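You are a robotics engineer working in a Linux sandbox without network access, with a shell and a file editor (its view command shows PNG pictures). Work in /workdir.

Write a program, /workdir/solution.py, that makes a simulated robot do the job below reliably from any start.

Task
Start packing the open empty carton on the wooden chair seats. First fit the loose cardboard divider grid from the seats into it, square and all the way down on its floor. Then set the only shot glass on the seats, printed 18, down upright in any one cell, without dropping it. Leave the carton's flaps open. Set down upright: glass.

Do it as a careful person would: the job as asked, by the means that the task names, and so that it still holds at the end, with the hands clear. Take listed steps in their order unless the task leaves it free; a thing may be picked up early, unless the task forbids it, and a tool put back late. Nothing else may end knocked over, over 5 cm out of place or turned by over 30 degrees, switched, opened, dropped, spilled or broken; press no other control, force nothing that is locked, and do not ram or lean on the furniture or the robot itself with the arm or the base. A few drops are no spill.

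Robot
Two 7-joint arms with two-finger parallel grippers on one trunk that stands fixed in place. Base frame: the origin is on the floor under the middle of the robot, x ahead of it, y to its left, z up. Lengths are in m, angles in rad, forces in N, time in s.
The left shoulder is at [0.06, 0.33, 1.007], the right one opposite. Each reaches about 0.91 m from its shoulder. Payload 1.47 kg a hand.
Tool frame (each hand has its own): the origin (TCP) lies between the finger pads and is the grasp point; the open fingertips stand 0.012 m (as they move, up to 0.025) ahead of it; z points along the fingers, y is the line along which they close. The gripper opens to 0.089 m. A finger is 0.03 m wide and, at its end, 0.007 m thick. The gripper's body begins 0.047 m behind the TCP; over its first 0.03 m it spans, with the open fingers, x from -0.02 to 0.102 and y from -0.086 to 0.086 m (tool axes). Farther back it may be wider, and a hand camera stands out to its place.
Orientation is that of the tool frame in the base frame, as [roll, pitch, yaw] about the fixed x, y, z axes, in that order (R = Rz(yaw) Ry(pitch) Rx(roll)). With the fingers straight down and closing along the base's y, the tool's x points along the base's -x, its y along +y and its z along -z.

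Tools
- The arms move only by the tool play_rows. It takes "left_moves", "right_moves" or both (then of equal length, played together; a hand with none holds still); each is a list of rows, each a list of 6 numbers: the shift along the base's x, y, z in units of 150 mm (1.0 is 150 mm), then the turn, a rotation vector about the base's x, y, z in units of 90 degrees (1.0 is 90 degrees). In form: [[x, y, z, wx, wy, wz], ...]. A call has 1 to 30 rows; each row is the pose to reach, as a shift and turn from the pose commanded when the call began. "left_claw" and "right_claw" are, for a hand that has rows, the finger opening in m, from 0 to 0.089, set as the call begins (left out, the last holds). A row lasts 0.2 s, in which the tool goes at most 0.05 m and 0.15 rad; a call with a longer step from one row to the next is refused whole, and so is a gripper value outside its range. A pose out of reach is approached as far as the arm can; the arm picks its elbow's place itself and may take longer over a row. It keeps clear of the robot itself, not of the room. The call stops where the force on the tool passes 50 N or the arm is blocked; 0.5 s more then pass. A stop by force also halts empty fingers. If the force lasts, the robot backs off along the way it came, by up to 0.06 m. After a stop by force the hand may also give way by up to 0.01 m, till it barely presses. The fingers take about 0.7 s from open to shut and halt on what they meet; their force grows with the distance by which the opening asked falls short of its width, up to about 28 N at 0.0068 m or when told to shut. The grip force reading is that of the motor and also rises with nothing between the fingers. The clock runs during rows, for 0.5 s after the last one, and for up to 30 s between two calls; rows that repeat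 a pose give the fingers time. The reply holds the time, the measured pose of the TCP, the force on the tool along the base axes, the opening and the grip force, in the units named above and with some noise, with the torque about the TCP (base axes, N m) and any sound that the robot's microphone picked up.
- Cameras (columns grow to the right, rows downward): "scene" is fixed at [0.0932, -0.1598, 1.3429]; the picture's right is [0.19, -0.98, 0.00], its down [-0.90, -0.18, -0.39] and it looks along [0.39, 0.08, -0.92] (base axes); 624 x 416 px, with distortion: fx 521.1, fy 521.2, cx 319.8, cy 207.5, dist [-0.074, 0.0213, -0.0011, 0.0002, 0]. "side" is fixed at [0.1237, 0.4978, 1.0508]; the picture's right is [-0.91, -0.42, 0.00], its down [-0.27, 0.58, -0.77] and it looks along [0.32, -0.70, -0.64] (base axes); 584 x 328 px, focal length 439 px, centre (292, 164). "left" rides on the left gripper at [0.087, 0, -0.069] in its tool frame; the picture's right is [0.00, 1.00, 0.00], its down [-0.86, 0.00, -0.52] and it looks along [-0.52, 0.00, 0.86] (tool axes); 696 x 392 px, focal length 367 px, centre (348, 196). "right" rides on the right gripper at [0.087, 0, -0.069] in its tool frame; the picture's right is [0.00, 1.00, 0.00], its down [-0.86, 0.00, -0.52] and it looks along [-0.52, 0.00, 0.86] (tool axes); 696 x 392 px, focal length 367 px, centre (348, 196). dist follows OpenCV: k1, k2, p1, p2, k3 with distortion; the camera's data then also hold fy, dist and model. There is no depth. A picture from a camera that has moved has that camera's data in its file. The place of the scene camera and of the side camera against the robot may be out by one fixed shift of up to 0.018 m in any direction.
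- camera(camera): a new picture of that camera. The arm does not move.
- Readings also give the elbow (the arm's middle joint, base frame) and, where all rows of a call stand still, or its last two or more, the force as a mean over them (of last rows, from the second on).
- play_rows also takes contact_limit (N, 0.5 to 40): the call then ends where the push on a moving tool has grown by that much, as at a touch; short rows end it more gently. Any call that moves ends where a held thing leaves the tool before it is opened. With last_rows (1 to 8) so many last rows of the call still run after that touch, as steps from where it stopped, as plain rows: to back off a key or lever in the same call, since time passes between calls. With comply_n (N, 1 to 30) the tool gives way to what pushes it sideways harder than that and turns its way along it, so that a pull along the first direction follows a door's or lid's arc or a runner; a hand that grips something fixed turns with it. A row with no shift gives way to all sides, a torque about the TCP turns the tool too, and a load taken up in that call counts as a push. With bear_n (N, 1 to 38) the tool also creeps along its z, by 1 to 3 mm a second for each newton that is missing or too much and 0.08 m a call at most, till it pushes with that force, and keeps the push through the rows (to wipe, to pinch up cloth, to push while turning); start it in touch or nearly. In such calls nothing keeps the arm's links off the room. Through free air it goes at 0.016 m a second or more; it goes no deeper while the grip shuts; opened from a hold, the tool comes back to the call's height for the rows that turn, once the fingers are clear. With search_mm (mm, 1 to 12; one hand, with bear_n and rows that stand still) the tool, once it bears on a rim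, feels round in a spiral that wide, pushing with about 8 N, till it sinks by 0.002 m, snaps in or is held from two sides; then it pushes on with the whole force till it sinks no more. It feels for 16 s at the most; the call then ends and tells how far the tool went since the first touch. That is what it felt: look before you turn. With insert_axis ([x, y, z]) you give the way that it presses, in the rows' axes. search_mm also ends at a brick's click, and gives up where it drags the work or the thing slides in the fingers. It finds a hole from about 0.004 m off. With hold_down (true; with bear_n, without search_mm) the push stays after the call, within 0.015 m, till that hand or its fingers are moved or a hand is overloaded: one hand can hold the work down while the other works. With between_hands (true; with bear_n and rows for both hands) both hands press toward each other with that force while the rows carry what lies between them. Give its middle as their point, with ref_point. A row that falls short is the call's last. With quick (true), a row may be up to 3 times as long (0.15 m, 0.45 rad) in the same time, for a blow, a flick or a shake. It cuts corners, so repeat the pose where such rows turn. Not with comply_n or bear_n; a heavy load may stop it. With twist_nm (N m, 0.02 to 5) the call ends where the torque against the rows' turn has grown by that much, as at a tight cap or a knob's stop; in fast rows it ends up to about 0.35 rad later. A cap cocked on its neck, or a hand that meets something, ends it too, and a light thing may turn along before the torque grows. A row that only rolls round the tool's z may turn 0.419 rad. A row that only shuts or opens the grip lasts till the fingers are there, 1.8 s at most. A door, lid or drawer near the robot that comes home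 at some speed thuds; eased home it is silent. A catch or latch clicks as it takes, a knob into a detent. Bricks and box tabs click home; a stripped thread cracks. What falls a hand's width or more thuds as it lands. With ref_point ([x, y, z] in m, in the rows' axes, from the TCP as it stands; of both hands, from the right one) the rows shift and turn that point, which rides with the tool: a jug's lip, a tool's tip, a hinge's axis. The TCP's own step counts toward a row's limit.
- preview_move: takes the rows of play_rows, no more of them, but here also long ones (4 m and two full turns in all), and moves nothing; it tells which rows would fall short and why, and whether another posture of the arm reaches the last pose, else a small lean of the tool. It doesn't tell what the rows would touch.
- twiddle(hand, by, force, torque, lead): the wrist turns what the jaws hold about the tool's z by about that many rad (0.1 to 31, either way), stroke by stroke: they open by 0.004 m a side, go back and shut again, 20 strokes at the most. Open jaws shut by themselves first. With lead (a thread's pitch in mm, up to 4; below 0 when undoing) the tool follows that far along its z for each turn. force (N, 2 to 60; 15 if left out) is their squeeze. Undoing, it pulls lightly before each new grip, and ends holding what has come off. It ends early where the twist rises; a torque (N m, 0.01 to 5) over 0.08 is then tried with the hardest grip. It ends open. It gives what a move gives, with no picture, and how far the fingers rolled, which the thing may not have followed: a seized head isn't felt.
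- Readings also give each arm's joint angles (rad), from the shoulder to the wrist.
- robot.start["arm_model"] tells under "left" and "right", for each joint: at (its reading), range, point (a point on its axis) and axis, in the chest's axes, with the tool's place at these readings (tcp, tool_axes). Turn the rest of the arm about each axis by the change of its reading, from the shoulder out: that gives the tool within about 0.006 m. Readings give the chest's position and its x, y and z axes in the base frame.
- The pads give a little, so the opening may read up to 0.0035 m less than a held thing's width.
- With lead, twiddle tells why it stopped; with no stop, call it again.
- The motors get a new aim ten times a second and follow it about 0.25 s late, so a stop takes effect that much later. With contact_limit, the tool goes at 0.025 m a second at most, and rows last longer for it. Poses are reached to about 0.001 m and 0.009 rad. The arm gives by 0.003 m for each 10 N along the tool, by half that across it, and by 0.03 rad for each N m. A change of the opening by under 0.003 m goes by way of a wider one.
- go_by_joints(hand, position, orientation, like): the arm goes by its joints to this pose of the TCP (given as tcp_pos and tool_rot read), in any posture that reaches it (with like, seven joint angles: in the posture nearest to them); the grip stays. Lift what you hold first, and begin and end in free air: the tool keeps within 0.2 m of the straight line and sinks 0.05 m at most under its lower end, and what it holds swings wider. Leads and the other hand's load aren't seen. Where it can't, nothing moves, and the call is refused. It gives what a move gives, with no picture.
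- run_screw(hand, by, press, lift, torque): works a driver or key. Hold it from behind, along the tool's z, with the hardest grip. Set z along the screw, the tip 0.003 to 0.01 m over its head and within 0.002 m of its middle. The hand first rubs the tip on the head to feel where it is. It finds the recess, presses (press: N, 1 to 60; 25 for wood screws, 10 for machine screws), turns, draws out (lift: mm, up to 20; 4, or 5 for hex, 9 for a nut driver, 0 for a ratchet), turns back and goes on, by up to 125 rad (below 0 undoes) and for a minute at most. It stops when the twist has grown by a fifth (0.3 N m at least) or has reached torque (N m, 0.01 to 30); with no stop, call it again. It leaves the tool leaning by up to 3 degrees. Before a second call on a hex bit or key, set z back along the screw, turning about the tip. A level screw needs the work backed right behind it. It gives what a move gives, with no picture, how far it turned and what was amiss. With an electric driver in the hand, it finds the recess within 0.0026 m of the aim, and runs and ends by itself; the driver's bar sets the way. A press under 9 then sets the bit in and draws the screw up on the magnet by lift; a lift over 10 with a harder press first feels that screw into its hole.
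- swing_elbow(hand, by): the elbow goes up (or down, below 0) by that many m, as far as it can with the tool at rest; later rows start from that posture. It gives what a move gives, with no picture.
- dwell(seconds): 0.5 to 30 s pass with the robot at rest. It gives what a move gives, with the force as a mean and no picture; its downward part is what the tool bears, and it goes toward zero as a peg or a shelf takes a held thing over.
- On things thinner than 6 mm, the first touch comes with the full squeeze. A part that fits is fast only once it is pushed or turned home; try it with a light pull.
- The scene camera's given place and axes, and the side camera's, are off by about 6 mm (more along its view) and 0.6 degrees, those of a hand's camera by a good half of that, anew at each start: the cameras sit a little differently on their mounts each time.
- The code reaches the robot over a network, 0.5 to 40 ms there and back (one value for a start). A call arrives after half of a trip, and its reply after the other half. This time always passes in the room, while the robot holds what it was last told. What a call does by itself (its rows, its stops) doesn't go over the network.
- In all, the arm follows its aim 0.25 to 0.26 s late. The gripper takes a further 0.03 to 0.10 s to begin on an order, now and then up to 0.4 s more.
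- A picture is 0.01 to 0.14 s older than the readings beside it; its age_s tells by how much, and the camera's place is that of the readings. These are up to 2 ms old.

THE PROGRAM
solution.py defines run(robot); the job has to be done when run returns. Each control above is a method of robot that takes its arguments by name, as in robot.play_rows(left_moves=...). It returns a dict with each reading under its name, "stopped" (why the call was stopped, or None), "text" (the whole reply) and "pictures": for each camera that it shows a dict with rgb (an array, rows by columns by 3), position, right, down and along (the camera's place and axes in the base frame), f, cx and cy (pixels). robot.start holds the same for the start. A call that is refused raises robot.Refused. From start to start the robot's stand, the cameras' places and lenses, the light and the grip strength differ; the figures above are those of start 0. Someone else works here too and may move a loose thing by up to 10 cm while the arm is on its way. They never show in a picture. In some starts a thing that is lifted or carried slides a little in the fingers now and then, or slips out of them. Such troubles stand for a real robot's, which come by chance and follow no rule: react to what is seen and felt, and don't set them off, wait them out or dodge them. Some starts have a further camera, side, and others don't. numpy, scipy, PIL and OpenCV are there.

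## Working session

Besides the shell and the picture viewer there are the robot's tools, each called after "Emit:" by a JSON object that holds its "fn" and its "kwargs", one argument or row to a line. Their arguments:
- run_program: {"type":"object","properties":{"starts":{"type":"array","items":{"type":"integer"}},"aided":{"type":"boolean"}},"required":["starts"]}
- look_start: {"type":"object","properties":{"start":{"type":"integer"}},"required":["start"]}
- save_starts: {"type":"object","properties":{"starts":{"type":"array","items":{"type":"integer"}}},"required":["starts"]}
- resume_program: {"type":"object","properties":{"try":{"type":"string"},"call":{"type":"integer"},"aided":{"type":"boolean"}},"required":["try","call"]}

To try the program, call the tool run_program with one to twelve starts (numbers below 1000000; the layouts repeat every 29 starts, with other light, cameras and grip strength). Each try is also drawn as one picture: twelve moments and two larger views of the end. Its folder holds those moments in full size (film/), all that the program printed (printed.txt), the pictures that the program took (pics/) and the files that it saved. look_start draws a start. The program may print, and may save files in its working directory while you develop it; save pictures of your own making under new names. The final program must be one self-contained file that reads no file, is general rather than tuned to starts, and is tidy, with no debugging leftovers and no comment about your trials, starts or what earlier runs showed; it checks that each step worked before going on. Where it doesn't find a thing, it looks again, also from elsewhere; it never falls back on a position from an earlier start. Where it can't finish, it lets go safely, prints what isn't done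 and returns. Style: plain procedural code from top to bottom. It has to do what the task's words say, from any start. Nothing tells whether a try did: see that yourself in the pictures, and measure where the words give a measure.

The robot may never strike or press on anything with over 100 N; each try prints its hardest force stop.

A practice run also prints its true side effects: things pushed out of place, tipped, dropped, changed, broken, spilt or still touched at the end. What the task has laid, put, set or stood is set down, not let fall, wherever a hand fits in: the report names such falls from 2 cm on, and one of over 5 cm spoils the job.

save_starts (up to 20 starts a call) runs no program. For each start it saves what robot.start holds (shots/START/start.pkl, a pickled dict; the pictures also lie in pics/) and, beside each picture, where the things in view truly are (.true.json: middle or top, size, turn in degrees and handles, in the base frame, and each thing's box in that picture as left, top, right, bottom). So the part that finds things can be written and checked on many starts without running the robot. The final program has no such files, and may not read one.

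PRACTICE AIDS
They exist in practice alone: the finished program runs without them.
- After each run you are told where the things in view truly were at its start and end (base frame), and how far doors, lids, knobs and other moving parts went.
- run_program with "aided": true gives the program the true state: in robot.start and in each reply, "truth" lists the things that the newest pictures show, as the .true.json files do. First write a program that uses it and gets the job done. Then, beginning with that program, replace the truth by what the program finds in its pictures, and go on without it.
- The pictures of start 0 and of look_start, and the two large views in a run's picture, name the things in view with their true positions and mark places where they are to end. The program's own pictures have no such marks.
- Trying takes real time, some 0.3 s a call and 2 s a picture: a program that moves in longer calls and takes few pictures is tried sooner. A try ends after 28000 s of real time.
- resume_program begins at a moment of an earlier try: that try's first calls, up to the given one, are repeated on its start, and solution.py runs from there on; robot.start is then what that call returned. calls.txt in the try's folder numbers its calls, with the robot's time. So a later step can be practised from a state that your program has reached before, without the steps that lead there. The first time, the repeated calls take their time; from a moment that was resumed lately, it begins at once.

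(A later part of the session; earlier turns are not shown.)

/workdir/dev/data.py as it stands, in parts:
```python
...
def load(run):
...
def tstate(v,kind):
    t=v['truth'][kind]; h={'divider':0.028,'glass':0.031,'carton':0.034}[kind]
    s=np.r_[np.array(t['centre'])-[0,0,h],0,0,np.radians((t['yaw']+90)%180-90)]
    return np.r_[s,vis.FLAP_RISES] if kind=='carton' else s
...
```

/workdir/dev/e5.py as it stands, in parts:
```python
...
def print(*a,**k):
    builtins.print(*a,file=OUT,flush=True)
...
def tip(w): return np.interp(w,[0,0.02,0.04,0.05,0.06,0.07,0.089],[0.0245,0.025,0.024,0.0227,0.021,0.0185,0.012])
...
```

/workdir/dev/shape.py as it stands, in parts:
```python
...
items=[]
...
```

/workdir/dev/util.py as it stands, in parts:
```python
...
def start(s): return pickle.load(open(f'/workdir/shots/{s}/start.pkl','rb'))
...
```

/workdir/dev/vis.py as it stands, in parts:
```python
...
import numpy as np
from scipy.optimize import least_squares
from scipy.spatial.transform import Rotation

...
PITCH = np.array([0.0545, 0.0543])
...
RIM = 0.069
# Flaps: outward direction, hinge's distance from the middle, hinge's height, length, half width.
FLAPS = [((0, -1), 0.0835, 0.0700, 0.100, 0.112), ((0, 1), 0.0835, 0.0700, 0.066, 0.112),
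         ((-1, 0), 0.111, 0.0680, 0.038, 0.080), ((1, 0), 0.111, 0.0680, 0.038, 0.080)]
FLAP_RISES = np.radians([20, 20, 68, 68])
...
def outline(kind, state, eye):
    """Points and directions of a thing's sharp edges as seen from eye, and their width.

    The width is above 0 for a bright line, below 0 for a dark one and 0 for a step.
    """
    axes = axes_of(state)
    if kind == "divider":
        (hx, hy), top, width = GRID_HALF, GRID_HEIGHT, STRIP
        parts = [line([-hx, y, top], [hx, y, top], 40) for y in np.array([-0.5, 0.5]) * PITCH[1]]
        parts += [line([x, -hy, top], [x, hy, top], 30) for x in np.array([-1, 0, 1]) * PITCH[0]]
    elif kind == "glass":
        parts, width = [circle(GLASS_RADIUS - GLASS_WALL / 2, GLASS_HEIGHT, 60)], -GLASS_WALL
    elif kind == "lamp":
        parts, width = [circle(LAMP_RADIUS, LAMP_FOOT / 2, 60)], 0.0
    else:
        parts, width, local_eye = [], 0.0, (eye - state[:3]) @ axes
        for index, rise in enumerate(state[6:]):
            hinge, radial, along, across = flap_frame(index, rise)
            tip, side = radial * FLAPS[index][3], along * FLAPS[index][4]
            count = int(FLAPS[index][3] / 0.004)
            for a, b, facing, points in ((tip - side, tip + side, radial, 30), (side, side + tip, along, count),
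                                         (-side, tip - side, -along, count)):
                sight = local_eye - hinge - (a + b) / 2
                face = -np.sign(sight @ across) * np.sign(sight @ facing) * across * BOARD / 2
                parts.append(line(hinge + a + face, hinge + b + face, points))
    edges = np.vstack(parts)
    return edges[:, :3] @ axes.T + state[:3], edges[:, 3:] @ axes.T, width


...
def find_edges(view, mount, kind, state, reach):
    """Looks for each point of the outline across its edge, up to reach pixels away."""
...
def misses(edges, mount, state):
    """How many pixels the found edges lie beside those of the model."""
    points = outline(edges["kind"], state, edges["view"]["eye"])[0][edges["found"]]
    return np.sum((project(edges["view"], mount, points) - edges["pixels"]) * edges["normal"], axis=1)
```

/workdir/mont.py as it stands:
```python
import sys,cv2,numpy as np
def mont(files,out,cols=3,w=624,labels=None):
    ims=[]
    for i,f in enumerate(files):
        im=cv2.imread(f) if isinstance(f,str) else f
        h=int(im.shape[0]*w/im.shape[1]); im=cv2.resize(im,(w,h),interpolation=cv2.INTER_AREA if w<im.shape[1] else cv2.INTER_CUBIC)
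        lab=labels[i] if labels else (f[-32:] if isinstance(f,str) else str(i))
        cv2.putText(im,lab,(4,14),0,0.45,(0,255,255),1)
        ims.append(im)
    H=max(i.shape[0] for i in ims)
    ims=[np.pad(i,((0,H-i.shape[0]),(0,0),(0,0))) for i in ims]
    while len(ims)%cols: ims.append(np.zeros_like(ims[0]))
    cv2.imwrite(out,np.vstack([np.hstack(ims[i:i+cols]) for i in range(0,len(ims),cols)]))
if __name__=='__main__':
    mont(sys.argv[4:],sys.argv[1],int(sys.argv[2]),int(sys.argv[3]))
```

```bash
cd /workdir && cat dev/base.py dev/e5.py dev/data.py dev/util.py dev/arm.py
```

```text
import numpy as np, pickle, time
from scipy.spatial.transform import Rotation as Rot
LAST={}
LOG=[]
def pose(hand,r=None):
    r=r or LAST['r']
    return np.array(r[hand+'_tcp_pos'],float),Rot.from_euler('xyz',r[hand+'_tool_rot']).as_matrix()
def down(yaw=0.0,lean=0.0):
    """fingers down; yaw about z from default; lean>0 turns camera view toward straight down"""
    return (Rot.from_euler('z',yaw)*Rot.from_matrix(np.diag([-1.,1,-1]))*Rot.from_euler('y',lean)).as_matrix()
def rows_to(hand,p,R,step=0.04,turn=0.12,hold=1):
    p0,R0=pose(hand)
    d=np.array(p)-p0; w=Rot.from_matrix(R@R0.T).as_rotvec() if R is not None else np.zeros(3)
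    n=int(max(1,np.ceil(np.linalg.norm(d)/step),np.ceil(np.linalg.norm(w)/turn)))
    rows=[list(np.r_[d/0.15,w/(np.pi/2)]*k/n) for k in range(1,n+1)]
    return rows+[rows[-1]]*hold
def move(robot,hand,p,R=None,claw=None,step=0.04,hold=1,**kw):
    rows=rows_to(hand,p,R,step,hold=hold)
    a={hand+'_moves':[[float(v) for v in r] for r in rows[:30]]}
    if claw is not None: a[hand+'_claw']=claw
    r=robot.play_rows(**a,**kw); LAST['r']=r
    q,Q=pose(hand)
    print(f"t={r['time']:.1f} {hand} ->{np.round(p,4)} at {q} rot_err {np.round(Rot.from_matrix(Q@R.T).as_rotvec(),4) if R is not None else ''} F {r[hand+'_force']} M {r[hand+'_moment']} w {r[hand+'_width']} g {r[hand+'_grip_force']} stop {(r["stopped"] or "")[:110]}")
    return r
def snap(robot,cam,tag):
    r=robot.camera(camera=cam)
    pic=dict(r['pictures'][cam]); 
    rec=dict(tag=tag,cam=cam,pic=pic,reading={k:v for k,v in r.items() if k not in('pictures',)})
    LOG.append(rec); pickle.dump(LOG,open('log.pkl','wb'))
    return pic
def truth(r,name):
    t=r.get('truth')
    if isinstance(t,dict): t=t.get('things',t)
    for x in t or []:
        if x['name']==name: return x
import builtins
OUT=open('trace.txt','w')
def print(*a,**k):
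    builtins.print(*a,file=OUT,flush=True)
def say(*a):
    builtins.print(*a); print('##',*a)
def tip(w): return np.interp(w,[0,0.02,0.04,0.05,0.06,0.07,0.089],[0.0245,0.025,0.024,0.0227,0.021,0.0185,0.012])
KN={};HELD={}
def upd(r):
    for x in r.get('truth') or []:
        if x['name'] in('divider','glass','carton','ring light'):
            v=(x['centre'],x['yaw'],x['tilt']);n=x['name']
            if KN.get(n)!=v: print('   TRUTH',n,v)
            if n in HELD:
                p,Q=pose('right'); rel=Q.T@(np.array(v[0])-p)
                if np.linalg.norm(rel-HELD[n])>0.002: say('SLID',n,LAST['r']['time'],np.round((rel-HELD[n])*1e3),v,'tcp',p); HELD[n]=rel
            elif n in KN and np.linalg.norm(np.array(v[0])-KN[n][0])>0.008: say('MOVED',n,LAST['r']['time'],KN[n][0],v,'tcp',pose('right')[0])
            KN[n]=v
def hold(n):
    p,Q=pose('right'); HELD[n]=Q.T@(P(n)-p)
def mv(robot,p,R,**kw):
    r=move(robot,'right',p,R,**kw); upd(r)
    if r['stopped'] and 'as much as was asked' not in r['stopped']: say('STOP',r['time'],r['stopped'][:150])
    for l in r['text'].split('\n'):
        if 'sound' in l or 'heard' in l: say(r['time'],l)
    return r
def see(robot,tag,cam='right'):
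    snap(robot,cam,tag); LOG[-1]['state']={k:v for k,v in LAST['r'].items() if k!='pictures'}; pickle.dump(LOG,open('log.pkl','wb')); upd(LOG[-1]['reading'])
def P(n): return np.array(KN[n][0])
def Y(n): return np.radians((KN[n][1]+90)%180-90)
def run(robot):
    LAST['r']=robot.start; upd(robot.start)
    move(robot,'left',[0.38,0.30,0.88],down())
    p,_=pose('right')
    mv(robot,[0.33,p[1],0.68],down())
    B=down(-np.pi/2)
    r=robot.go_by_joints(hand='right',position=[0.34,-0.22,0.70],orientation=[np.pi,0,np.pi],like=[0.2,0.25,0,2.8,-0.3,0.1,-2.7]); LAST['r']=r; print(r['text'])
    see(robot,'survey1')
    mv(robot,[0.34,0.05,0.68],down()); see(robot,'survey2')
    C=P('carton');D=P('divider')
    mv(robot,[C[0]-0.03,C[1]+0.03,0.62],down(-np.pi/4,0.2)); see(robot,'carton1')
    mv(robot,[C[0],C[1]+0.0,0.62],down(-np.pi/2,0.25)); see(robot,'carton2')
    mv(robot,[C[0]+0.02,C[1]+0.02,0.60],down(-np.pi*0.75,0.1)); see(robot,'carton3')
    mv(robot,[D[0]-0.02,D[1]+0.03,0.57],down(-np.pi/2,0.1),claw=0.025); see(robot,'div2')
    for k in range(5):
        D=P('divider');R=down(-np.pi/2+Y('divider'))
        mv(robot,[D[0],D[1],0.485],R); see(robot,'div3')
        if np.linalg.norm(D-P('divider'))>0.002: continue
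        zg=0.438-0.022+0.025
        r=mv(robot,[D[0],D[1],zg],R,step=0.005,contact_limit=3); see(robot,'div4')
        if np.linalg.norm(D-P('divider'))>0.002 or r['stopped']:
            mv(robot,pose('right')[0]*[1,1,0]+[0,0,0.485],R); continue
        break
    mv(robot,[D[0],D[1],zg],R,claw=0.0,hold=3); see(robot,'gripped'); hold('divider')
    say('divider grip',LAST['r']['right_width'],LAST['r']['right_grip_force'])
    mv(robot,[D[0],D[1]-0.008,zg+0.01],R,step=0.01)
    mv(robot,[D[0],D[1]-0.008,zg+0.05],R,step=0.025)
    mv(robot,[min(D[0],0.45),max(D[1]-0.008,C[1]-0.27),zg+0.07],R,step=0.025)
    mv(robot,[min(D[0],0.45),max(D[1]-0.008,C[1]-0.27),zg+0.125],R,step=0.025); see(robot,'lifted')
    C=P('carton');R=down(-np.pi/2+Y('carton'))
    mv(robot,[C[0],C[1],zg+0.125],R,step=0.025); see(robot,'over1')
    C=P('carton');R=down(-np.pi/2+Y('carton'))
    mv(robot,[C[0],C[1],zg+0.085],R,step=0.025); see(robot,'over2')
    if abs(P('divider')[2]-0.495)>0.03:
        say('divider lost',KN['divider']); see(robot,'lost','scene'); return
    C=P('carton');R=down(-np.pi/2+Y('carton'))
    ref=np.array([C[0],C[1],0.452]); arm=pose('right')[0]-P('divider')+[0,0,0.028]
    T=Rot.from_rotvec([-0.07,0.05,0]).as_matrix()
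    def at(T,d): return ref+np.array(d)+T@arm, T@R
    mv(robot,*at(T,[-0.002,-0.003,0.015]),step=0.01)
    s=[mv(robot,*at(T,[-0.002,-0.003,0.0]),step=0.003,contact_limit=3)]
    s+=[mv(robot,*at(T,[0.003,0.003,0.0]),step=0.002,contact_limit=5)]; see(robot,'tilted')
    I=np.eye(3)
    s+=[mv(robot,*at(I,[0.004,0.004,-0.008]),step=0.002,contact_limit=5)]; see(robot,'level')
    s+=[mv(robot,*at(I,[0.003,0.003,-0.075]),step=0.004,contact_limit=4)]; see(robot,'down')
    say('insert',[bool(x['stopped']) for x in s],KN['divider'],KN['carton'])
    HELD.clear()
    p,Q=pose('right')
    mv(robot,p,Q,claw=0.02,hold=3)
    mv(robot,p+[0,0,0.05],Q,step=0.015)
    mv(robot,p+[0,0.0,0.16],down(-np.pi/2,0.2),claw=0.089); see(robot,'check1')
    G=P('glass')
    mv(robot,[0.36,-0.22,0.60],B); see(robot,'glass0')
    G=P('glass')
    mv(robot,[G[0]-0.01,G[1]+0.03,0.53],B,claw=0.07); see(robot,'glass1')
    for k in range(5):
        G=P('glass')
        mv(robot,[G[0],G[1],0.48],B); see(robot,'glass2')
        if np.linalg.norm(G-P('glass'))>0.002: continue
        zg=0.444-0.006+tip(0.05)
        r=mv(robot,[G[0],G[1],zg],B,step=0.005,contact_limit=3); see(robot,'glass3')
        if np.linalg.norm(G-P('glass'))>0.002 or r['stopped']:
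            mv(robot,pose('right')[0]*[1,1,0]+[0,0,0.485],B); continue
        break
    mv(robot,[G[0],G[1],zg],B,claw=0.0,hold=4); see(robot,'ggrip'); hold('glass')
    say('glass grip',LAST['r']['right_width'],LAST['r']['right_grip_force'])
    mv(robot,[G[0],G[1],zg+0.015],B,step=0.01); see(robot,'glift')
    C=P('carton')
    mv(robot,[C[0]-0.05,C[1]-0.24,zg+0.015],B,step=0.025)
    mv(robot,[C[0]-0.05,C[1]-0.24,zg+0.12],B,step=0.025); see(robot,'ghigh')
    D=P('divider'); T=np.array([D[0]-0.027,D[1]])
    mv(robot,[T[0],T[1],zg+0.12],B,step=0.025); see(robot,'gover1')
    D=P('divider'); T=np.array([D[0]-0.027,D[1]])
    mv(robot,[T[0],T[1],zg+0.07],B,step=0.02); see(robot,'gover2')
    if LAST['r']['right_width']<0.04:
        say('glass lost',KN['glass']); see(robot,'lost','scene'); return
    D=P('divider'); T=np.array([D[0]-0.027,D[1]])
    mv(robot,[T[0],T[1],zg+0.02],B,step=0.005,contact_limit=3); see(robot,'gin')
    mv(robot,[T[0],T[1],zg-0.005],B,step=0.002,contact_limit=2); see(robot,'gdown')
    HELD.clear()
    p,Q=pose('right')
    mv(robot,p,Q,claw=0.062,hold=3); see(robot,'grel')
    mv(robot,p+[0,0,0.10],Q); see(robot,'end')
    say('end',KN['glass'],KN['divider'],KN['ring light'])
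import sys; sys.path+=['/workdir','/workdir/dev']
import pickle, numpy as np, cv2
import vis
from vis import *
from mont import mont
np.set_printoptions(precision=4,suppress=True,linewidth=200)
CAM_AX=None
def view_of(pic,st,hand='right'):
    tool=Rotation.from_euler('xyz',st[hand+'_tool_rot']).as_matrix()
    return vis.make_view(pic,np.array(st[hand+'_tcp_pos']),tool,st[hand+'_width'])
def load(run):
    V={}
    for r in pickle.load(open(f'/workdir/runs/{run}/log.pkl','rb')):
        if r['cam']!='right': continue
        v=view_of(r['pic'],r['state']); v['truth']={}
        for t in r['reading']['truth']:
            if t['name']=='glass' and t['centre'][1]>0.4: continue
            v['truth'][t['name']]=t
        v['state']=r['state']; V.setdefault(r['tag'],v)
    return V
def tstate(v,kind):
    t=v['truth'][kind]; h={'divider':0.028,'glass':0.031,'carton':0.034}[kind]
    s=np.r_[np.array(t['centre'])-[0,0,h],0,0,np.radians((t['yaw']+90)%180-90)]
    return np.r_[s,vis.FLAP_RISES] if kind=='carton' else s
def draw(v,mount,items,k=1.5):
    im=cv2.resize(np.clip(v['image'][:,:,::-1],0,255).astype(np.uint8),None,fx=k,fy=k,interpolation=cv2.INTER_CUBIC)
    for kind,s in items:
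        e=vis.find_edges(v,mount,kind,s,3); px=vis.project(v,mount,vis.outline(kind,s,v['eye'])[0])
        for p,f,se,o in zip(px,e['found'],e['seen'],e['offset']):
            if np.abs(p).max()<5000: cv2.circle(im,tuple(int(x*16) for x in (p+0.5)*k-0.5),24,(0,255,0) if f and abs(o)<1 else (0,0,255) if se else (255,0,0),-1,cv2.LINE_AA,4)
    return im
import numpy as np, cv2, pickle, json, glob
def proj(pic,P):
    P=np.atleast_2d(P)-pic['position']; z=P@pic['along']; x=P@pic['right']/z; y=P@pic['down']/z
    if 'dist' in pic:
        k1,k2,p1,p2,k3=pic['dist']; r=x*x+y*y; g=1+k1*r+k2*r*r+k3*r**3
        x,y=x*g+2*p1*x*y+p2*(r+2*x*x),y*g+p1*(r+2*y*y)+2*p2*x*y
    return np.c_[pic['cx']+pic['f']*x,pic['cy']+pic.get('fy',pic['f'])*y]
def start(s): return pickle.load(open(f'/workdir/shots/{s}/start.pkl','rb'))
def things(s):
    th={}
    for f in glob.glob(f'/workdir/shots/{s}/pics/*.true.json'):
        for t in json.load(open(f))['things']: th[t['name']]=t
    return th
def big(pic,k=2): return cv2.resize(np.ascontiguousarray(pic['rgb'][:,:,::-1]),None,fx=k,fy=k,interpolation=cv2.INTER_CUBIC)
def line(im,pic,P,k=2,c=(0,255,0)):
    uv=proj(pic,P)*k-0.5
    cv2.polylines(im,[np.round(uv*16).astype(np.int32)],False,c,1,cv2.LINE_AA,4)
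from scipy.spatial.transform import Rotation as Rot
def fk(model,q):
    """joint points and axes in the base frame"""
    R=np.eye(3);t=np.zeros(3);pts=[];axs=[]
    for p,a,d in zip(model['point'],model['axis'],np.array(q)-model['at']):
        p=R@np.array(p)+t;a=R@np.array(a)
        pts.append(p);axs.append(a)
        T=Rot.from_rotvec(a/np.linalg.norm(a)*d).as_matrix(); R=T@R;t=T@(t-p)+p
    o=np.array([0,0,1.007])
    return np.array(pts)+o,np.array(axs),R@np.array(model['tcp'])+t+o
def fk2(model,q):
    R=np.eye(3);t=np.zeros(3);pts=[];axs=[]
    for p,a,d in zip(model['point'],model['axis'],np.array(q)-model['at']):
        p=R@np.array(p)+t;a=R@np.array(a);a/=np.linalg.norm(a)
        pts.append(p);axs.append(a)
        T=Rot.from_rotvec(a*d).as_matrix(); R=T@R;t=T@(t-p)+p
    o=np.array([0,0,1.007])
    return np.array(pts)+o,np.array(axs),R@np.array(model['tcp'])+t+o,R@np.array(model['tool_axes']).T
def follow(M,q,p1,R1,n=20):
    q=np.array(q,float);_,_,p0,R0=fk2(M,q); w=Rot.from_matrix(R1@R0.T).as_rotvec()
    for s in np.linspace(0,1,n+1)[1:]:
        for it in range(2):
            P,A,t,R=fk2(M,q)
            e=np.r_[p0+(p1-p0)*s-t,Rot.from_matrix(Rot.from_rotvec(w*s).as_matrix()@R0@R.T).as_rotvec()]
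            J=np.r_[np.cross(A,t-P).T,A.T]
            q+=J.T@np.linalg.solve(J@J.T+1e-6*np.eye(6),e)
    return q
import sys; sys.path+=['/workdir','/workdir/dev']
from util import *; from mont import mont
def spheres(M,q,sgn):
    p,a,t=fk(M,q)
    W=p[5]; side=-a[5]*sgn; up=p[3]-W; up=a[4]*np.sign(a[4]@up); F=p[6]; z=(F-t)/np.linalg.norm(F-t)
    S=[(W+0.05*side,0.055),(W+0.055*side+0.05*up,0.05),(W+0.035*side+0.1*up,0.045),(W+0.15*up,0.05),(W+0.2*up,0.052),(W+0.26*up,0.055),(W,0.05),
       (F,0.045),(F+0.05*z,0.047),(F+0.09*z,0.05),(F-0.05*z,0.05)]
    return S
ims=[]
for s in [6,4,7,30,36,34]:
    st=start(s);pic=st['pictures']['scene']; im=big(pic)
    for h in['left','right']:
        M=st['arm_model'][h]
        for c,r in spheres(M,st[h+'_joint angles'],1 if h=='right' else -1):
            d=(c-pic['position'])@pic['along']
            if d>0.15:
                uv=proj(pic,c)[0]*2; cv2.circle(im,tuple(int(v) for v in uv),int(2*pic['f']*r/d),(0,200,0),1,cv2.LINE_AA)
    ims.append(im)
mont(ims[:4],'/workdir/v/a.png',2,800)
```

```bash
cd /workdir && cat dev/shape.py mont.py dev/showlog.py short.sh; ls shots/0 shots/0/pics; python3 -c "
import pickle
s=pickle.load(open('shots/0/start.pkl','rb'))
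print(s.keys()); print(s['pictures'].keys()); print({k:v for k,v in s['pictures']['scene'].items() if k!='rgb'})"; cat shots/0/pics/*scene.true.json | head -c 3000
```

```text
from data import *
runs=[f'007_start{i}' for i in range(1,7)]
D=[load(r) for r in runs]
tags={'divider':['survey1','survey2','div2','div3','div4'],'carton':['survey1','survey2','carton1','carton2','carton3'],'glass':['survey1','glass0','glass1','glass2','glass3']}
F0=[list(f) for f in vis.FLAPS]
names='pitchx pitchy  wz wl ww nz nl nw dz dl dw gr f'.split()
g0=np.array([0.0545,0.0543,0.07,0.1,0.112,0.07,0.066,0.112,0.068,0.038,0.08,0.0255,0.0])
def setg(g):
    vis.PITCH[:]=g[:2]
    for i,o in enumerate([2,5,8,8]): vis.FLAPS[i]=(F0[i][0],F0[i][1],g[o],g[o+1],g[o+2])
    vis.GLASS_RADIUS=g[11]
    for V in D:
        for v in V.values(): v['f']=v.setdefault('f0',v['f'])*(1+g[12])
items=[]
for i,V in enumerate(D):
    for kind,ts in tags.items():
        ref=tstate(V['survey1'] if kind!='carton' else V['survey2'],kind)
        if kind=='carton': ref[6]=np.radians(19.6)
        for t in ts:
            if t in V and kind in V[t]['truth'] and np.linalg.norm(tstate(V[t],kind)[:3]-ref[:3])<1e-4: items.append((i,V[t],kind,ref,t))
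x=np.r_[g0,np.zeros(6*len(D))]
for reach in[14,8,4,2,2]:
    setg(x[:13]); E=[find_edges(v,x[13+6*i:19+6*i],k,s,reach) for i,v,k,s,t in items]
    def res(x):
        setg(x[:13]); return np.concatenate([misses(e,x[13+6*i:19+6*i],s) for e,(i,v,k,s,t) in zip(E,items)]+[(x[:13]-g0)*(1e3 if reach<5 else 1e5)*0.3])
    r=least_squares(res,x,loss='cauchy',f_scale=reach/4,x_scale=1e-3,max_nfev=8); x=r.x
    print(reach,np.median(np.abs(r.fun)))
print(dict(zip(names,np.round(x[:13],5).tolist()))); print(x[13:].reshape(-1,6)*1e3)
setg(x[:13])
for e,(i,v,k,s,t) in zip(E,items):
    if i in(0,2): m=misses(e,x[13+6*i:19+6*i],s); print(i,k,t,e['seen'].sum(),len(m),(np.abs(m)<1).sum(),np.round(np.median(np.abs(m)),2))
pickle.dump(x,open('/workdir/dev/shape.pkl','wb'))
i=2;V=D[i];m=x[13+6*i:19+6*i]
mont([draw(V[t],m,[(k,tstate(V[t],k)) for k in tags if k in V[t]['truth']]) for t in['survey1','survey2','carton1','carton2']],'/workdir/v/a.png',2,900)
import sys,cv2,numpy as np
def mont(files,out,cols=3,w=624,labels=None):
    ims=[]
    for i,f in enumerate(files):
        im=cv2.imread(f) if isinstance(f,str) else f
        h=int(im.shape[0]*w/im.shape[1]); im=cv2.resize(im,(w,h),interpolation=cv2.INTER_AREA if w<im.shape[1] else cv2.INTER_CUBIC)
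        lab=labels[i] if labels else (f[-32:] if isinstance(f,str) else str(i))
        cv2.putText(im,lab,(4,14),0,0.45,(0,255,255),1)
        ims.append(im)
    H=max(i.shape[0] for i in ims)
    ims=[np.pad(i,((0,H-i.shape[0]),(0,0),(0,0))) for i in ims]
    while len(ims)%cols: ims.append(np.zeros_like(ims[0]))
    cv2.imwrite(out,np.vstack([np.hstack(ims[i:i+cols]) for i in range(0,len(ims),cols)]))
if __name__=='__main__':
    mont(sys.argv[4:],sys.argv[1],int(sys.argv[2]),int(sys.argv[3]))
import sys; sys.path+=['/workdir','/workdir/dev']
from util import *; from mont import mont
L=pickle.load(open(sys.argv[1]+'/log.pkl','rb')); tags=sys.argv[4:]
S=[r for i,r in enumerate(L) if r['tag'] in tags or str(i) in tags]
mont([np.ascontiguousarray(r['pic']['rgb'][:,:,::-1]) for r in S],'/workdir/v/a.png',int(sys.argv[2]),int(sys.argv[3]),[r['tag'] for r in S])
#!/bin/bash
sed 's/rot_err \[[^]]*\]//; s/  */ /g; s/right //' "$1" | cut -c1-${2:-200}
shots/0:
pics
start.pkl

shots/0/pics:
000_left.json
000_left.png
000_left.true.json
000_right.json
000_right.png
000_right.true.json
000_scene.json
000_scene.png
000_scene.true.json
000_side.json
000_side.png
000_side.true.json
dict_keys(['stopped', 'text', 'time', 'left_tcp_pos', 'left_tool_rot', 'left_force', 'left_moment', 'left_width', 'left_grip_force', 'left_joint angles', 'left_elbow', 'right_tcp_pos', 'right_tool_rot', 'right_force', 'right_moment', 'right_width', 'right_grip_force', 'right_joint angles', 'right_elbow', 'chest position', 'chest axes', 'pictures', 'arm_model'])
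dict_keys(['scene', 'right', 'left', 'side'])
{'position': array([ 0.0932, -0.1598,  1.3429]), 'right': array([ 0.1914, -0.9815,  0.    ]), 'down': array([-0.9026, -0.176 , -0.3928]), 'along': array([ 0.3855,  0.0752, -0.9196]), 'f': 521.1, 'cx': 319.8, 'cy': 207.5, 'fy': 521.2, 'dist': array([-0.074 ,  0.0213, -0.0011,  0.0002,  0.    ]), 'model': 'radial', 'age_s': 0.108}
{"time_s": 0.0, "things": [{"name": "divider", "centre": [0.45, -0.19, 0.41], "size": [0.216, 0.161, 0.056], "yaw": 180.0, "tilt": 0, "foot_top_z": [0.382, 0.438], "box": [316, 175, 412, 296]}, {"name": "carton A", "top": [0.45, 0.07, 0.385], "size": [0.218, 0.163], "yaw": 180.0}, {"name": "glass", "centre": [0.37, -0.37, 0.413], "size": [0.051, 0.051, 0.062], "yaw": 180.0, "tilt": 0, "foot_top_z": [0.382, 0.444], "box": [438, 274, 473, 308]}, {"name": "ring light head", "centre": [0.552, -0.385, 0.813], "handles": [[0.469, -0.363, 0.898]], "moves": "turns", "axis": [-0.26, -0.97, 0.0], "pivot": [0.629, -0.414, 0.72], "now": 0.0, "shut_open": [-55.0, 8.0], "box": [457, 31, 593, 91]}, {"name": "ring light", "centre": [0.578, -0.358, 0.556], "size": [0.17, 0.281, 0.348], "yaw": 180.0, "tilt": 0, "foot_top_z": [0.382, 0.73], "box": [412, 73, 526, 240]}, {"name": "carton a far dust flap", "centre": [0.568, 0.07, 0.468], "handles": [[0.575, 0.07, 0.483]], "moves": "turns", "axis": [0.0, 1.0, 0.0], "pivot": [0.561, 0.07, 0.45], "now": 112.0, "shut_open": [0.0, 125.0], "box": [202, 127, 283, 158]}, {"name": "right wooden chair", "centre": [0.56, -0.289, 0.495], "size": [0.541, 0.419, 0.99], "yaw": 178.0, "tilt": 0, "foot_top_z": [0.0, 0.99], "box": [285, -10, 623, 359]}, {"name": "carton a narrow flap", "centre": [0.45, 0.184, 0.463], "handles": [[0.45, 0.21, 0.473]], "moves": "turns", "axis": [-1.0, 0.0, 0.0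], "pivot": [0.45, 0.153, 0.452], "now": 160.0, "shut_open": [0.0, 170.0], "box": [129, 131, 200, 250]}, {"name": "carton a wide flap", "centre": [0.45, -0.061, 0.469], "handles": [[0.45, -0.103, 0.484]], "moves": "turns", "axis": [1.0, 0.0, 0.0], "pivot": [0.45, -0.014, 0.452], "now": 160.4, "shut_open": [0.0, 170.0], "box": [256, 157, 332, 272]}, {"name": "ring light power button", "centre": [0.534, -0.372, 0.406], "handles": [[0.534, -0.372, 0.407]], "moves": "slides", "axis": [0.0, 0.0, -1.0], "now": -0.0, "shut_open": [0.0, 0.002], "box": [462, 209, 466, 217]}, {"name": "carton a near dust flap", "centre": [0.332, 0.07, 0.468], "handles": [[0.326, 0.07, 0.483]], "moves": "turns", "axis": [0.0, -1.0, 0.0], "pivot": [0.339, 0.07, 0.45], "now": 112.0, "shut_open": [0.0, 125.0], "box": [163, 249, 255, 268]}, {"name": "left wooden chair", "centre": [0.578, 0.134, 0.495], "size": [0.541, 0.414, 0.99], "yaw": 178.0, "tilt": 0, "foot_top_z": [0.0, 0.99], "box": [76, -10, 338, 320]}, {"name": "carton", "centre": [0.45, 0.07, 0.416], "size": [0.224, 0.169, 0.069], "yaw": 180.0, "tilt": 0, "foot_top_z": [0.382, 0.451], "box": [165, 142, 283, 278]}, {"name": "smallest bag pack", "centre": [0.633, 0.275, 0.438], "corners": [[0.585, 0.217, 0.437], [0.691, 0.226, 0.439], [0.682, 0.332, 0.437], [0.576, 0.323, 0.437]], "top_z": 0.446, "box": [122, 82, 186, 133]}, {"name": "small flat carton", "centre": [0.441, -0.672, 0.71], "size": [0.262, 0.29, 0.005], "yaw": 178.0, "tilt": 0, "foot_top_z": [0.707, 0.713], "box": [626, 145, 634, 291]}, {"name": "short bag pac
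```

View /workdir/start0/pics/000_scene.png

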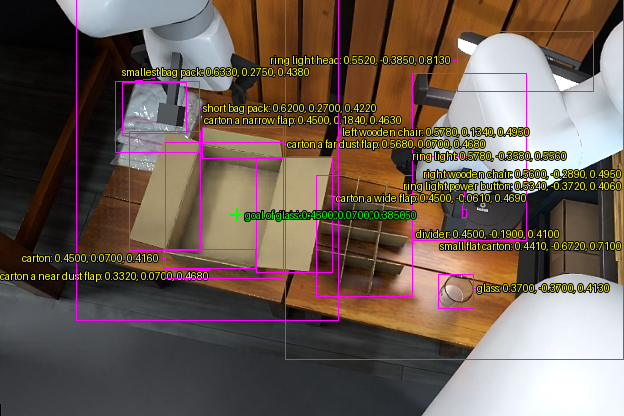

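View /workdir/runs/007_start3/film.png

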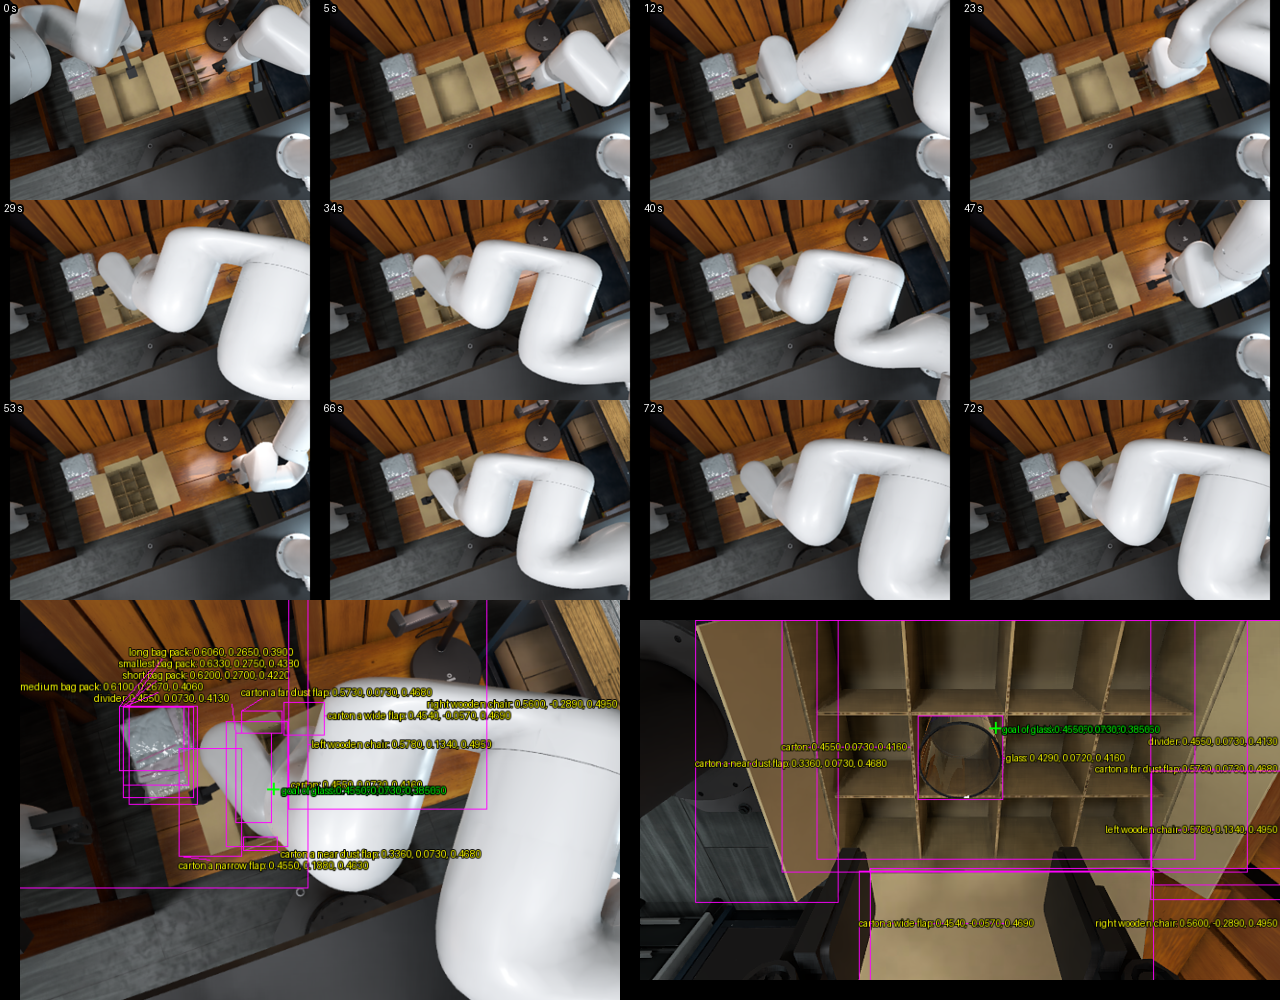

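```bash
cd /workdir && python3 dev/showlog.py runs/007_start3 3 600 survey1 survey2 carton1 carton2 carton3 div2 div3 div4 lifted glass1 glass2 gover2
```

```text
(no output)
```

View /workdir/v/a.png

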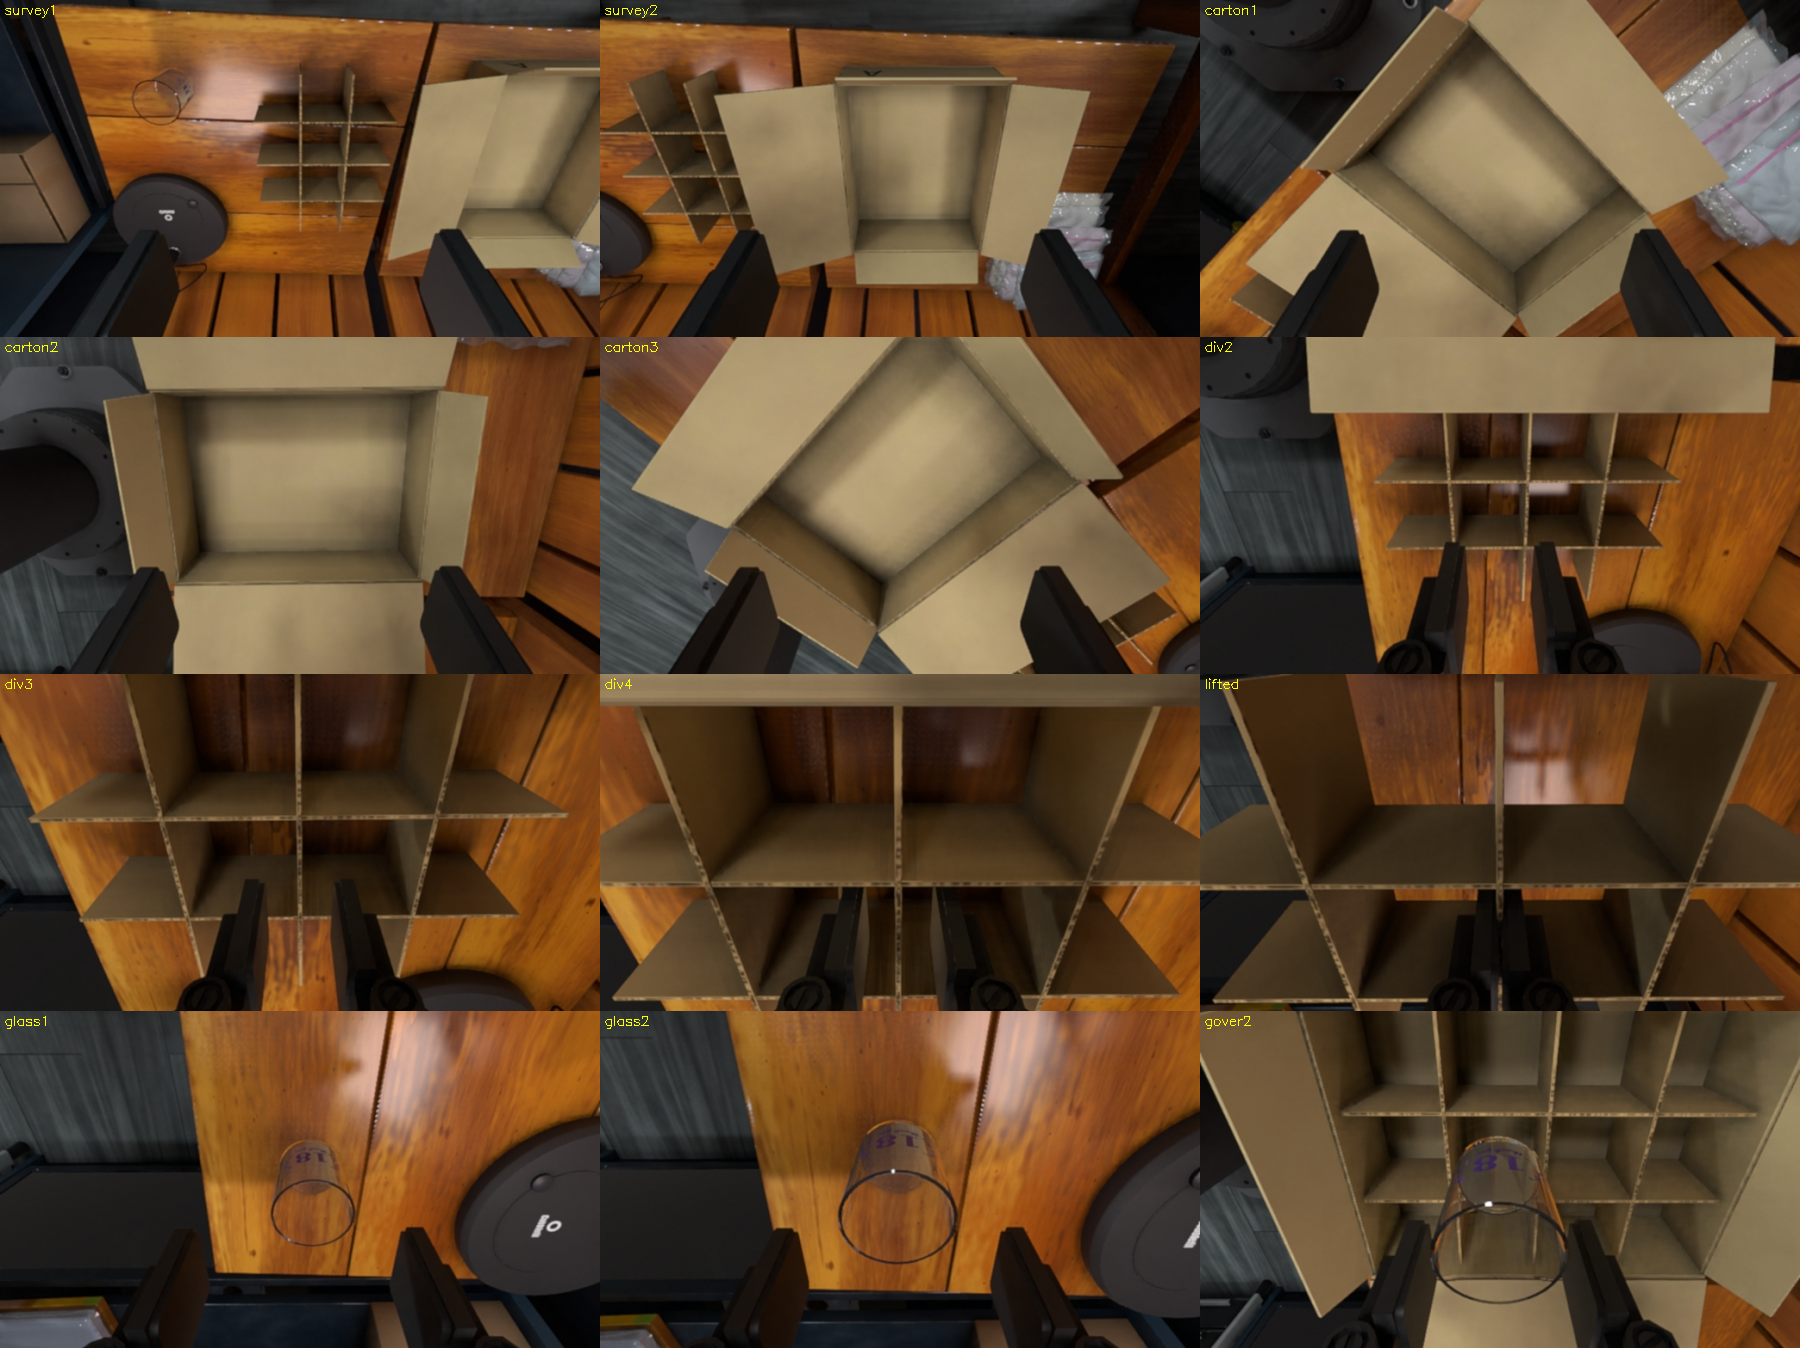

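```bash
cd /workdir && python3 - <<'E'
import re
s=open('dev/vis.py').read()
s=s.replace("from scipy.optimize import least_squares\n","")
s=s.replace("""# Flaps: outward direction, hinge's distance from the middle, hinge's height, length, half width.
FLAPS = [((0, -1), 0.0835, 0.0700, 0.100, 0.112), ((0, 1), 0.0835, 0.0700, 0.066, 0.112),
         ((-1, 0), 0.111, 0.0680, 0.038, 0.080), ((1, 0), 0.111, 0.0680, 0.038, 0.080)]""",
"""# Flaps: outward direction, hinge's distance from the middle and height, length, half width at hinge and tip.
FLAPS = [((0, -1), 0.0835, 0.0700, 0.100, 0.112, 0.112), ((0, 1), 0.0835, 0.0700, 0.066, 0.112, 0.112),
         ((-1, 0), 0.111, 0.0680, 0.038, 0.080, 0.075), ((1, 0), 0.111, 0.0680, 0.038, 0.080, 0.075)]""")
a=s.index("            tip, side = radial"); b=s.index("                sight = local_eye")
s=s[:a]+"""            tip, root, end = radial * FLAPS[index][3], along * FLAPS[index][4], along * FLAPS[index][5]
            count = int(FLAPS[index][3] / 0.004)
            for a, b, facing, points in ((tip - end, tip + end, radial, 30), (root, tip + end, along, count),
                                         (-root, tip - end, -along, count)):
"""+s[b:]
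s+='''

def solve(residuals, values, prior, spread, tolerance):
    """Least squares that heeds little what misses by over tolerance; values stay near prior by their spread."""
    free = np.flatnonzero(spread)
    for _ in range(2):
        miss = residuals(values)
        slopes = np.array([residuals(values + 1e-5 * unit) - miss for unit in np.eye(len(values))[free]]) / 1e-5
        step = np.zeros(len(free))
        for _ in range(8):
            weighted = slopes / (1 + ((miss + step @ slopes) / tolerance) ** 2)
            step = -np.linalg.solve(weighted @ slopes.T + np.diag(spread[free] ** -2.0),
                                    weighted @ miss + (values - prior)[free] / spread[free] ** 2)
        values = values + step @ np.eye(len(values))[free]
    return values
'''
open('dev/vis.py','w').write(s)
E
cat > dev/shape.py <<'E'
from data import *
import time
runs=[f'007_start{i}' for i in range(1,7)]
D=[load(r) for r in runs]
tags={'divider':['survey1','survey2','div2','div3','div4'],'carton':['survey1','survey2','carton1','carton2','carton3'],'glass':['survey1','glass0','glass1','glass2','glass3']}
F0=[list(f) for f in vis.FLAPS]
names='pitchx pitchy  wd wz wl ww wt nd nz nl nw nt dd dz dl dw dt gr gh f'.split()
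g0=np.array([0.055,0.055, 0.0835,0.071,0.1,0.1115,0.1115, 0.0835,0.071,0.0655,0.1115,0.1115, 0.111,0.07,0.038,0.080,0.075,0.0252,0.062,0.0])
N=len(g0)
def setg(g):
    vis.PITCH[:]=g[:2]
    for i,o in enumerate([2,7,12,12]): vis.FLAPS[i]=(F0[i][0],*g[o:o+5])
    vis.GLASS_RADIUS=g[17]; vis.GLASS_HEIGHT=g[18]
    for V in D:
        for v in V.values(): v['f']=v.setdefault('f0',v['f'])*(1+g[19])
items=[]
for i,V in enumerate(D):
    for kind,ts in tags.items():
        if kind=='glass' and i==1: ts=['survey1']
        ref=tstate(V['survey1'] if kind!='carton' else V['survey2'],kind)
        if kind=='carton': ref[6]=np.radians(19.6)
        for t in ts:
            if t in V and kind in V[t]['truth'] and np.linalg.norm(tstate(V[t],kind)[:3]-ref[:3])<1e-4: items.append((i,V[t],kind,ref,t))
x0=np.r_[g0,np.zeros(6*len(D))]
x=x0.copy(); x[N:]=pickle.load(open('/workdir/dev/shape.pkl','rb'))[-36:]
sp=np.r_[np.full(N,0.001),np.tile([.004]*3+[.008]*3,len(D))]
for reach in[4,2,2]:
    setg(x[:N]); E=[find_edges(v,x[N+6*i:N+6+6*i],k,s,reach) for i,v,k,s,t in items]
    def res(x):
        setg(x[:N]); return np.concatenate([misses(e,x[N+6*i:N+6+6*i],s) for e,(i,v,k,s,t) in zip(E,items)])
    x=solve(res,x,x0,sp,reach/4); print(reach,np.median(np.abs(res(x))),flush=True)
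print(dict(zip(names,np.round(x[:N],5).tolist()))); print(x[N:].reshape(-1,6)*1e3)
setg(x[:N])
for e,(i,v,k,s,t) in zip(E,items):
    if i in(0,): m=misses(e,x[N+6*i:N+6+6*i],s); print(i,k,t,e['seen'].sum(),len(m),(np.abs(m)<1).sum(),np.round(np.median(np.abs(m)),2))
pickle.dump(x,open('/workdir/dev/shape.pkl','wb'))
E
cd dev && time python3 shape.py
```

```text
4 0.33320970928500965
2 0.26821657271946064
2 0.2603373688282643
{'pitchx': 0.05514, 'pitchy': 0.05494, 'wd': 0.08349, 'wz': 0.07113, 'wl': 0.10004, 'ww': 0.11149, 'wt': 0.1112, 'nd': 0.08326, 'nz': 0.07163, 'nl': 0.06549, 'nw': 0.11118, 'nt': 0.11107, 'dd': 0.11103, 'dz': 0.07024, 'dl': 0.03825, 'dw': 0.07992, 'dt': 0.07423, 'gr': 0.02519, 'gh': 0.06247, 'f': -0.00201}
[[ 1.2219  0.441  -2.5212 -4.3028  4.7807  0.2259]
 [-2.033  -0.8802  2.1127  1.6203  3.87   -0.6765]
 [-0.8384  2.0338  2.0869  1.4259  7.0598  3.9222]
 [ 1.1213 -0.246   0.0481 -6.6574  2.5911 -4.6576]
 [-2.3675 -0.4167  7.3374 -2.4806  5.2269  1.8404]
 [ 0.1493  0.5346  1.4905 -2.8289 -1.344   4.7158]]
0 divider survey1 170 170 170 0.27
0 divider survey2 142 130 129 0.21
0 divider div2 135 127 126 0.25
0 divider div3 133 126 113 0.33
0 divider div4 101 89 69 0.31
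0 carton survey1 134 116 110 0.29
0 carton survey2 207 190 179 0.3
0 carton carton1 141 136 127 0.4
0 carton carton2 83 83 72 0.52
0 carton carton3 140 130 75 0.96
0 glass survey1 60 56 56 0.23
0 glass glass0 60 56 45 0.74
0 glass glass1 60 58 58 0.23
0 glass glass2 60 58 53 0.7
0 glass glass3 60 51 51 0.44
real	0m22.461s
user	0m22.215s
sys	0m0.767s
```

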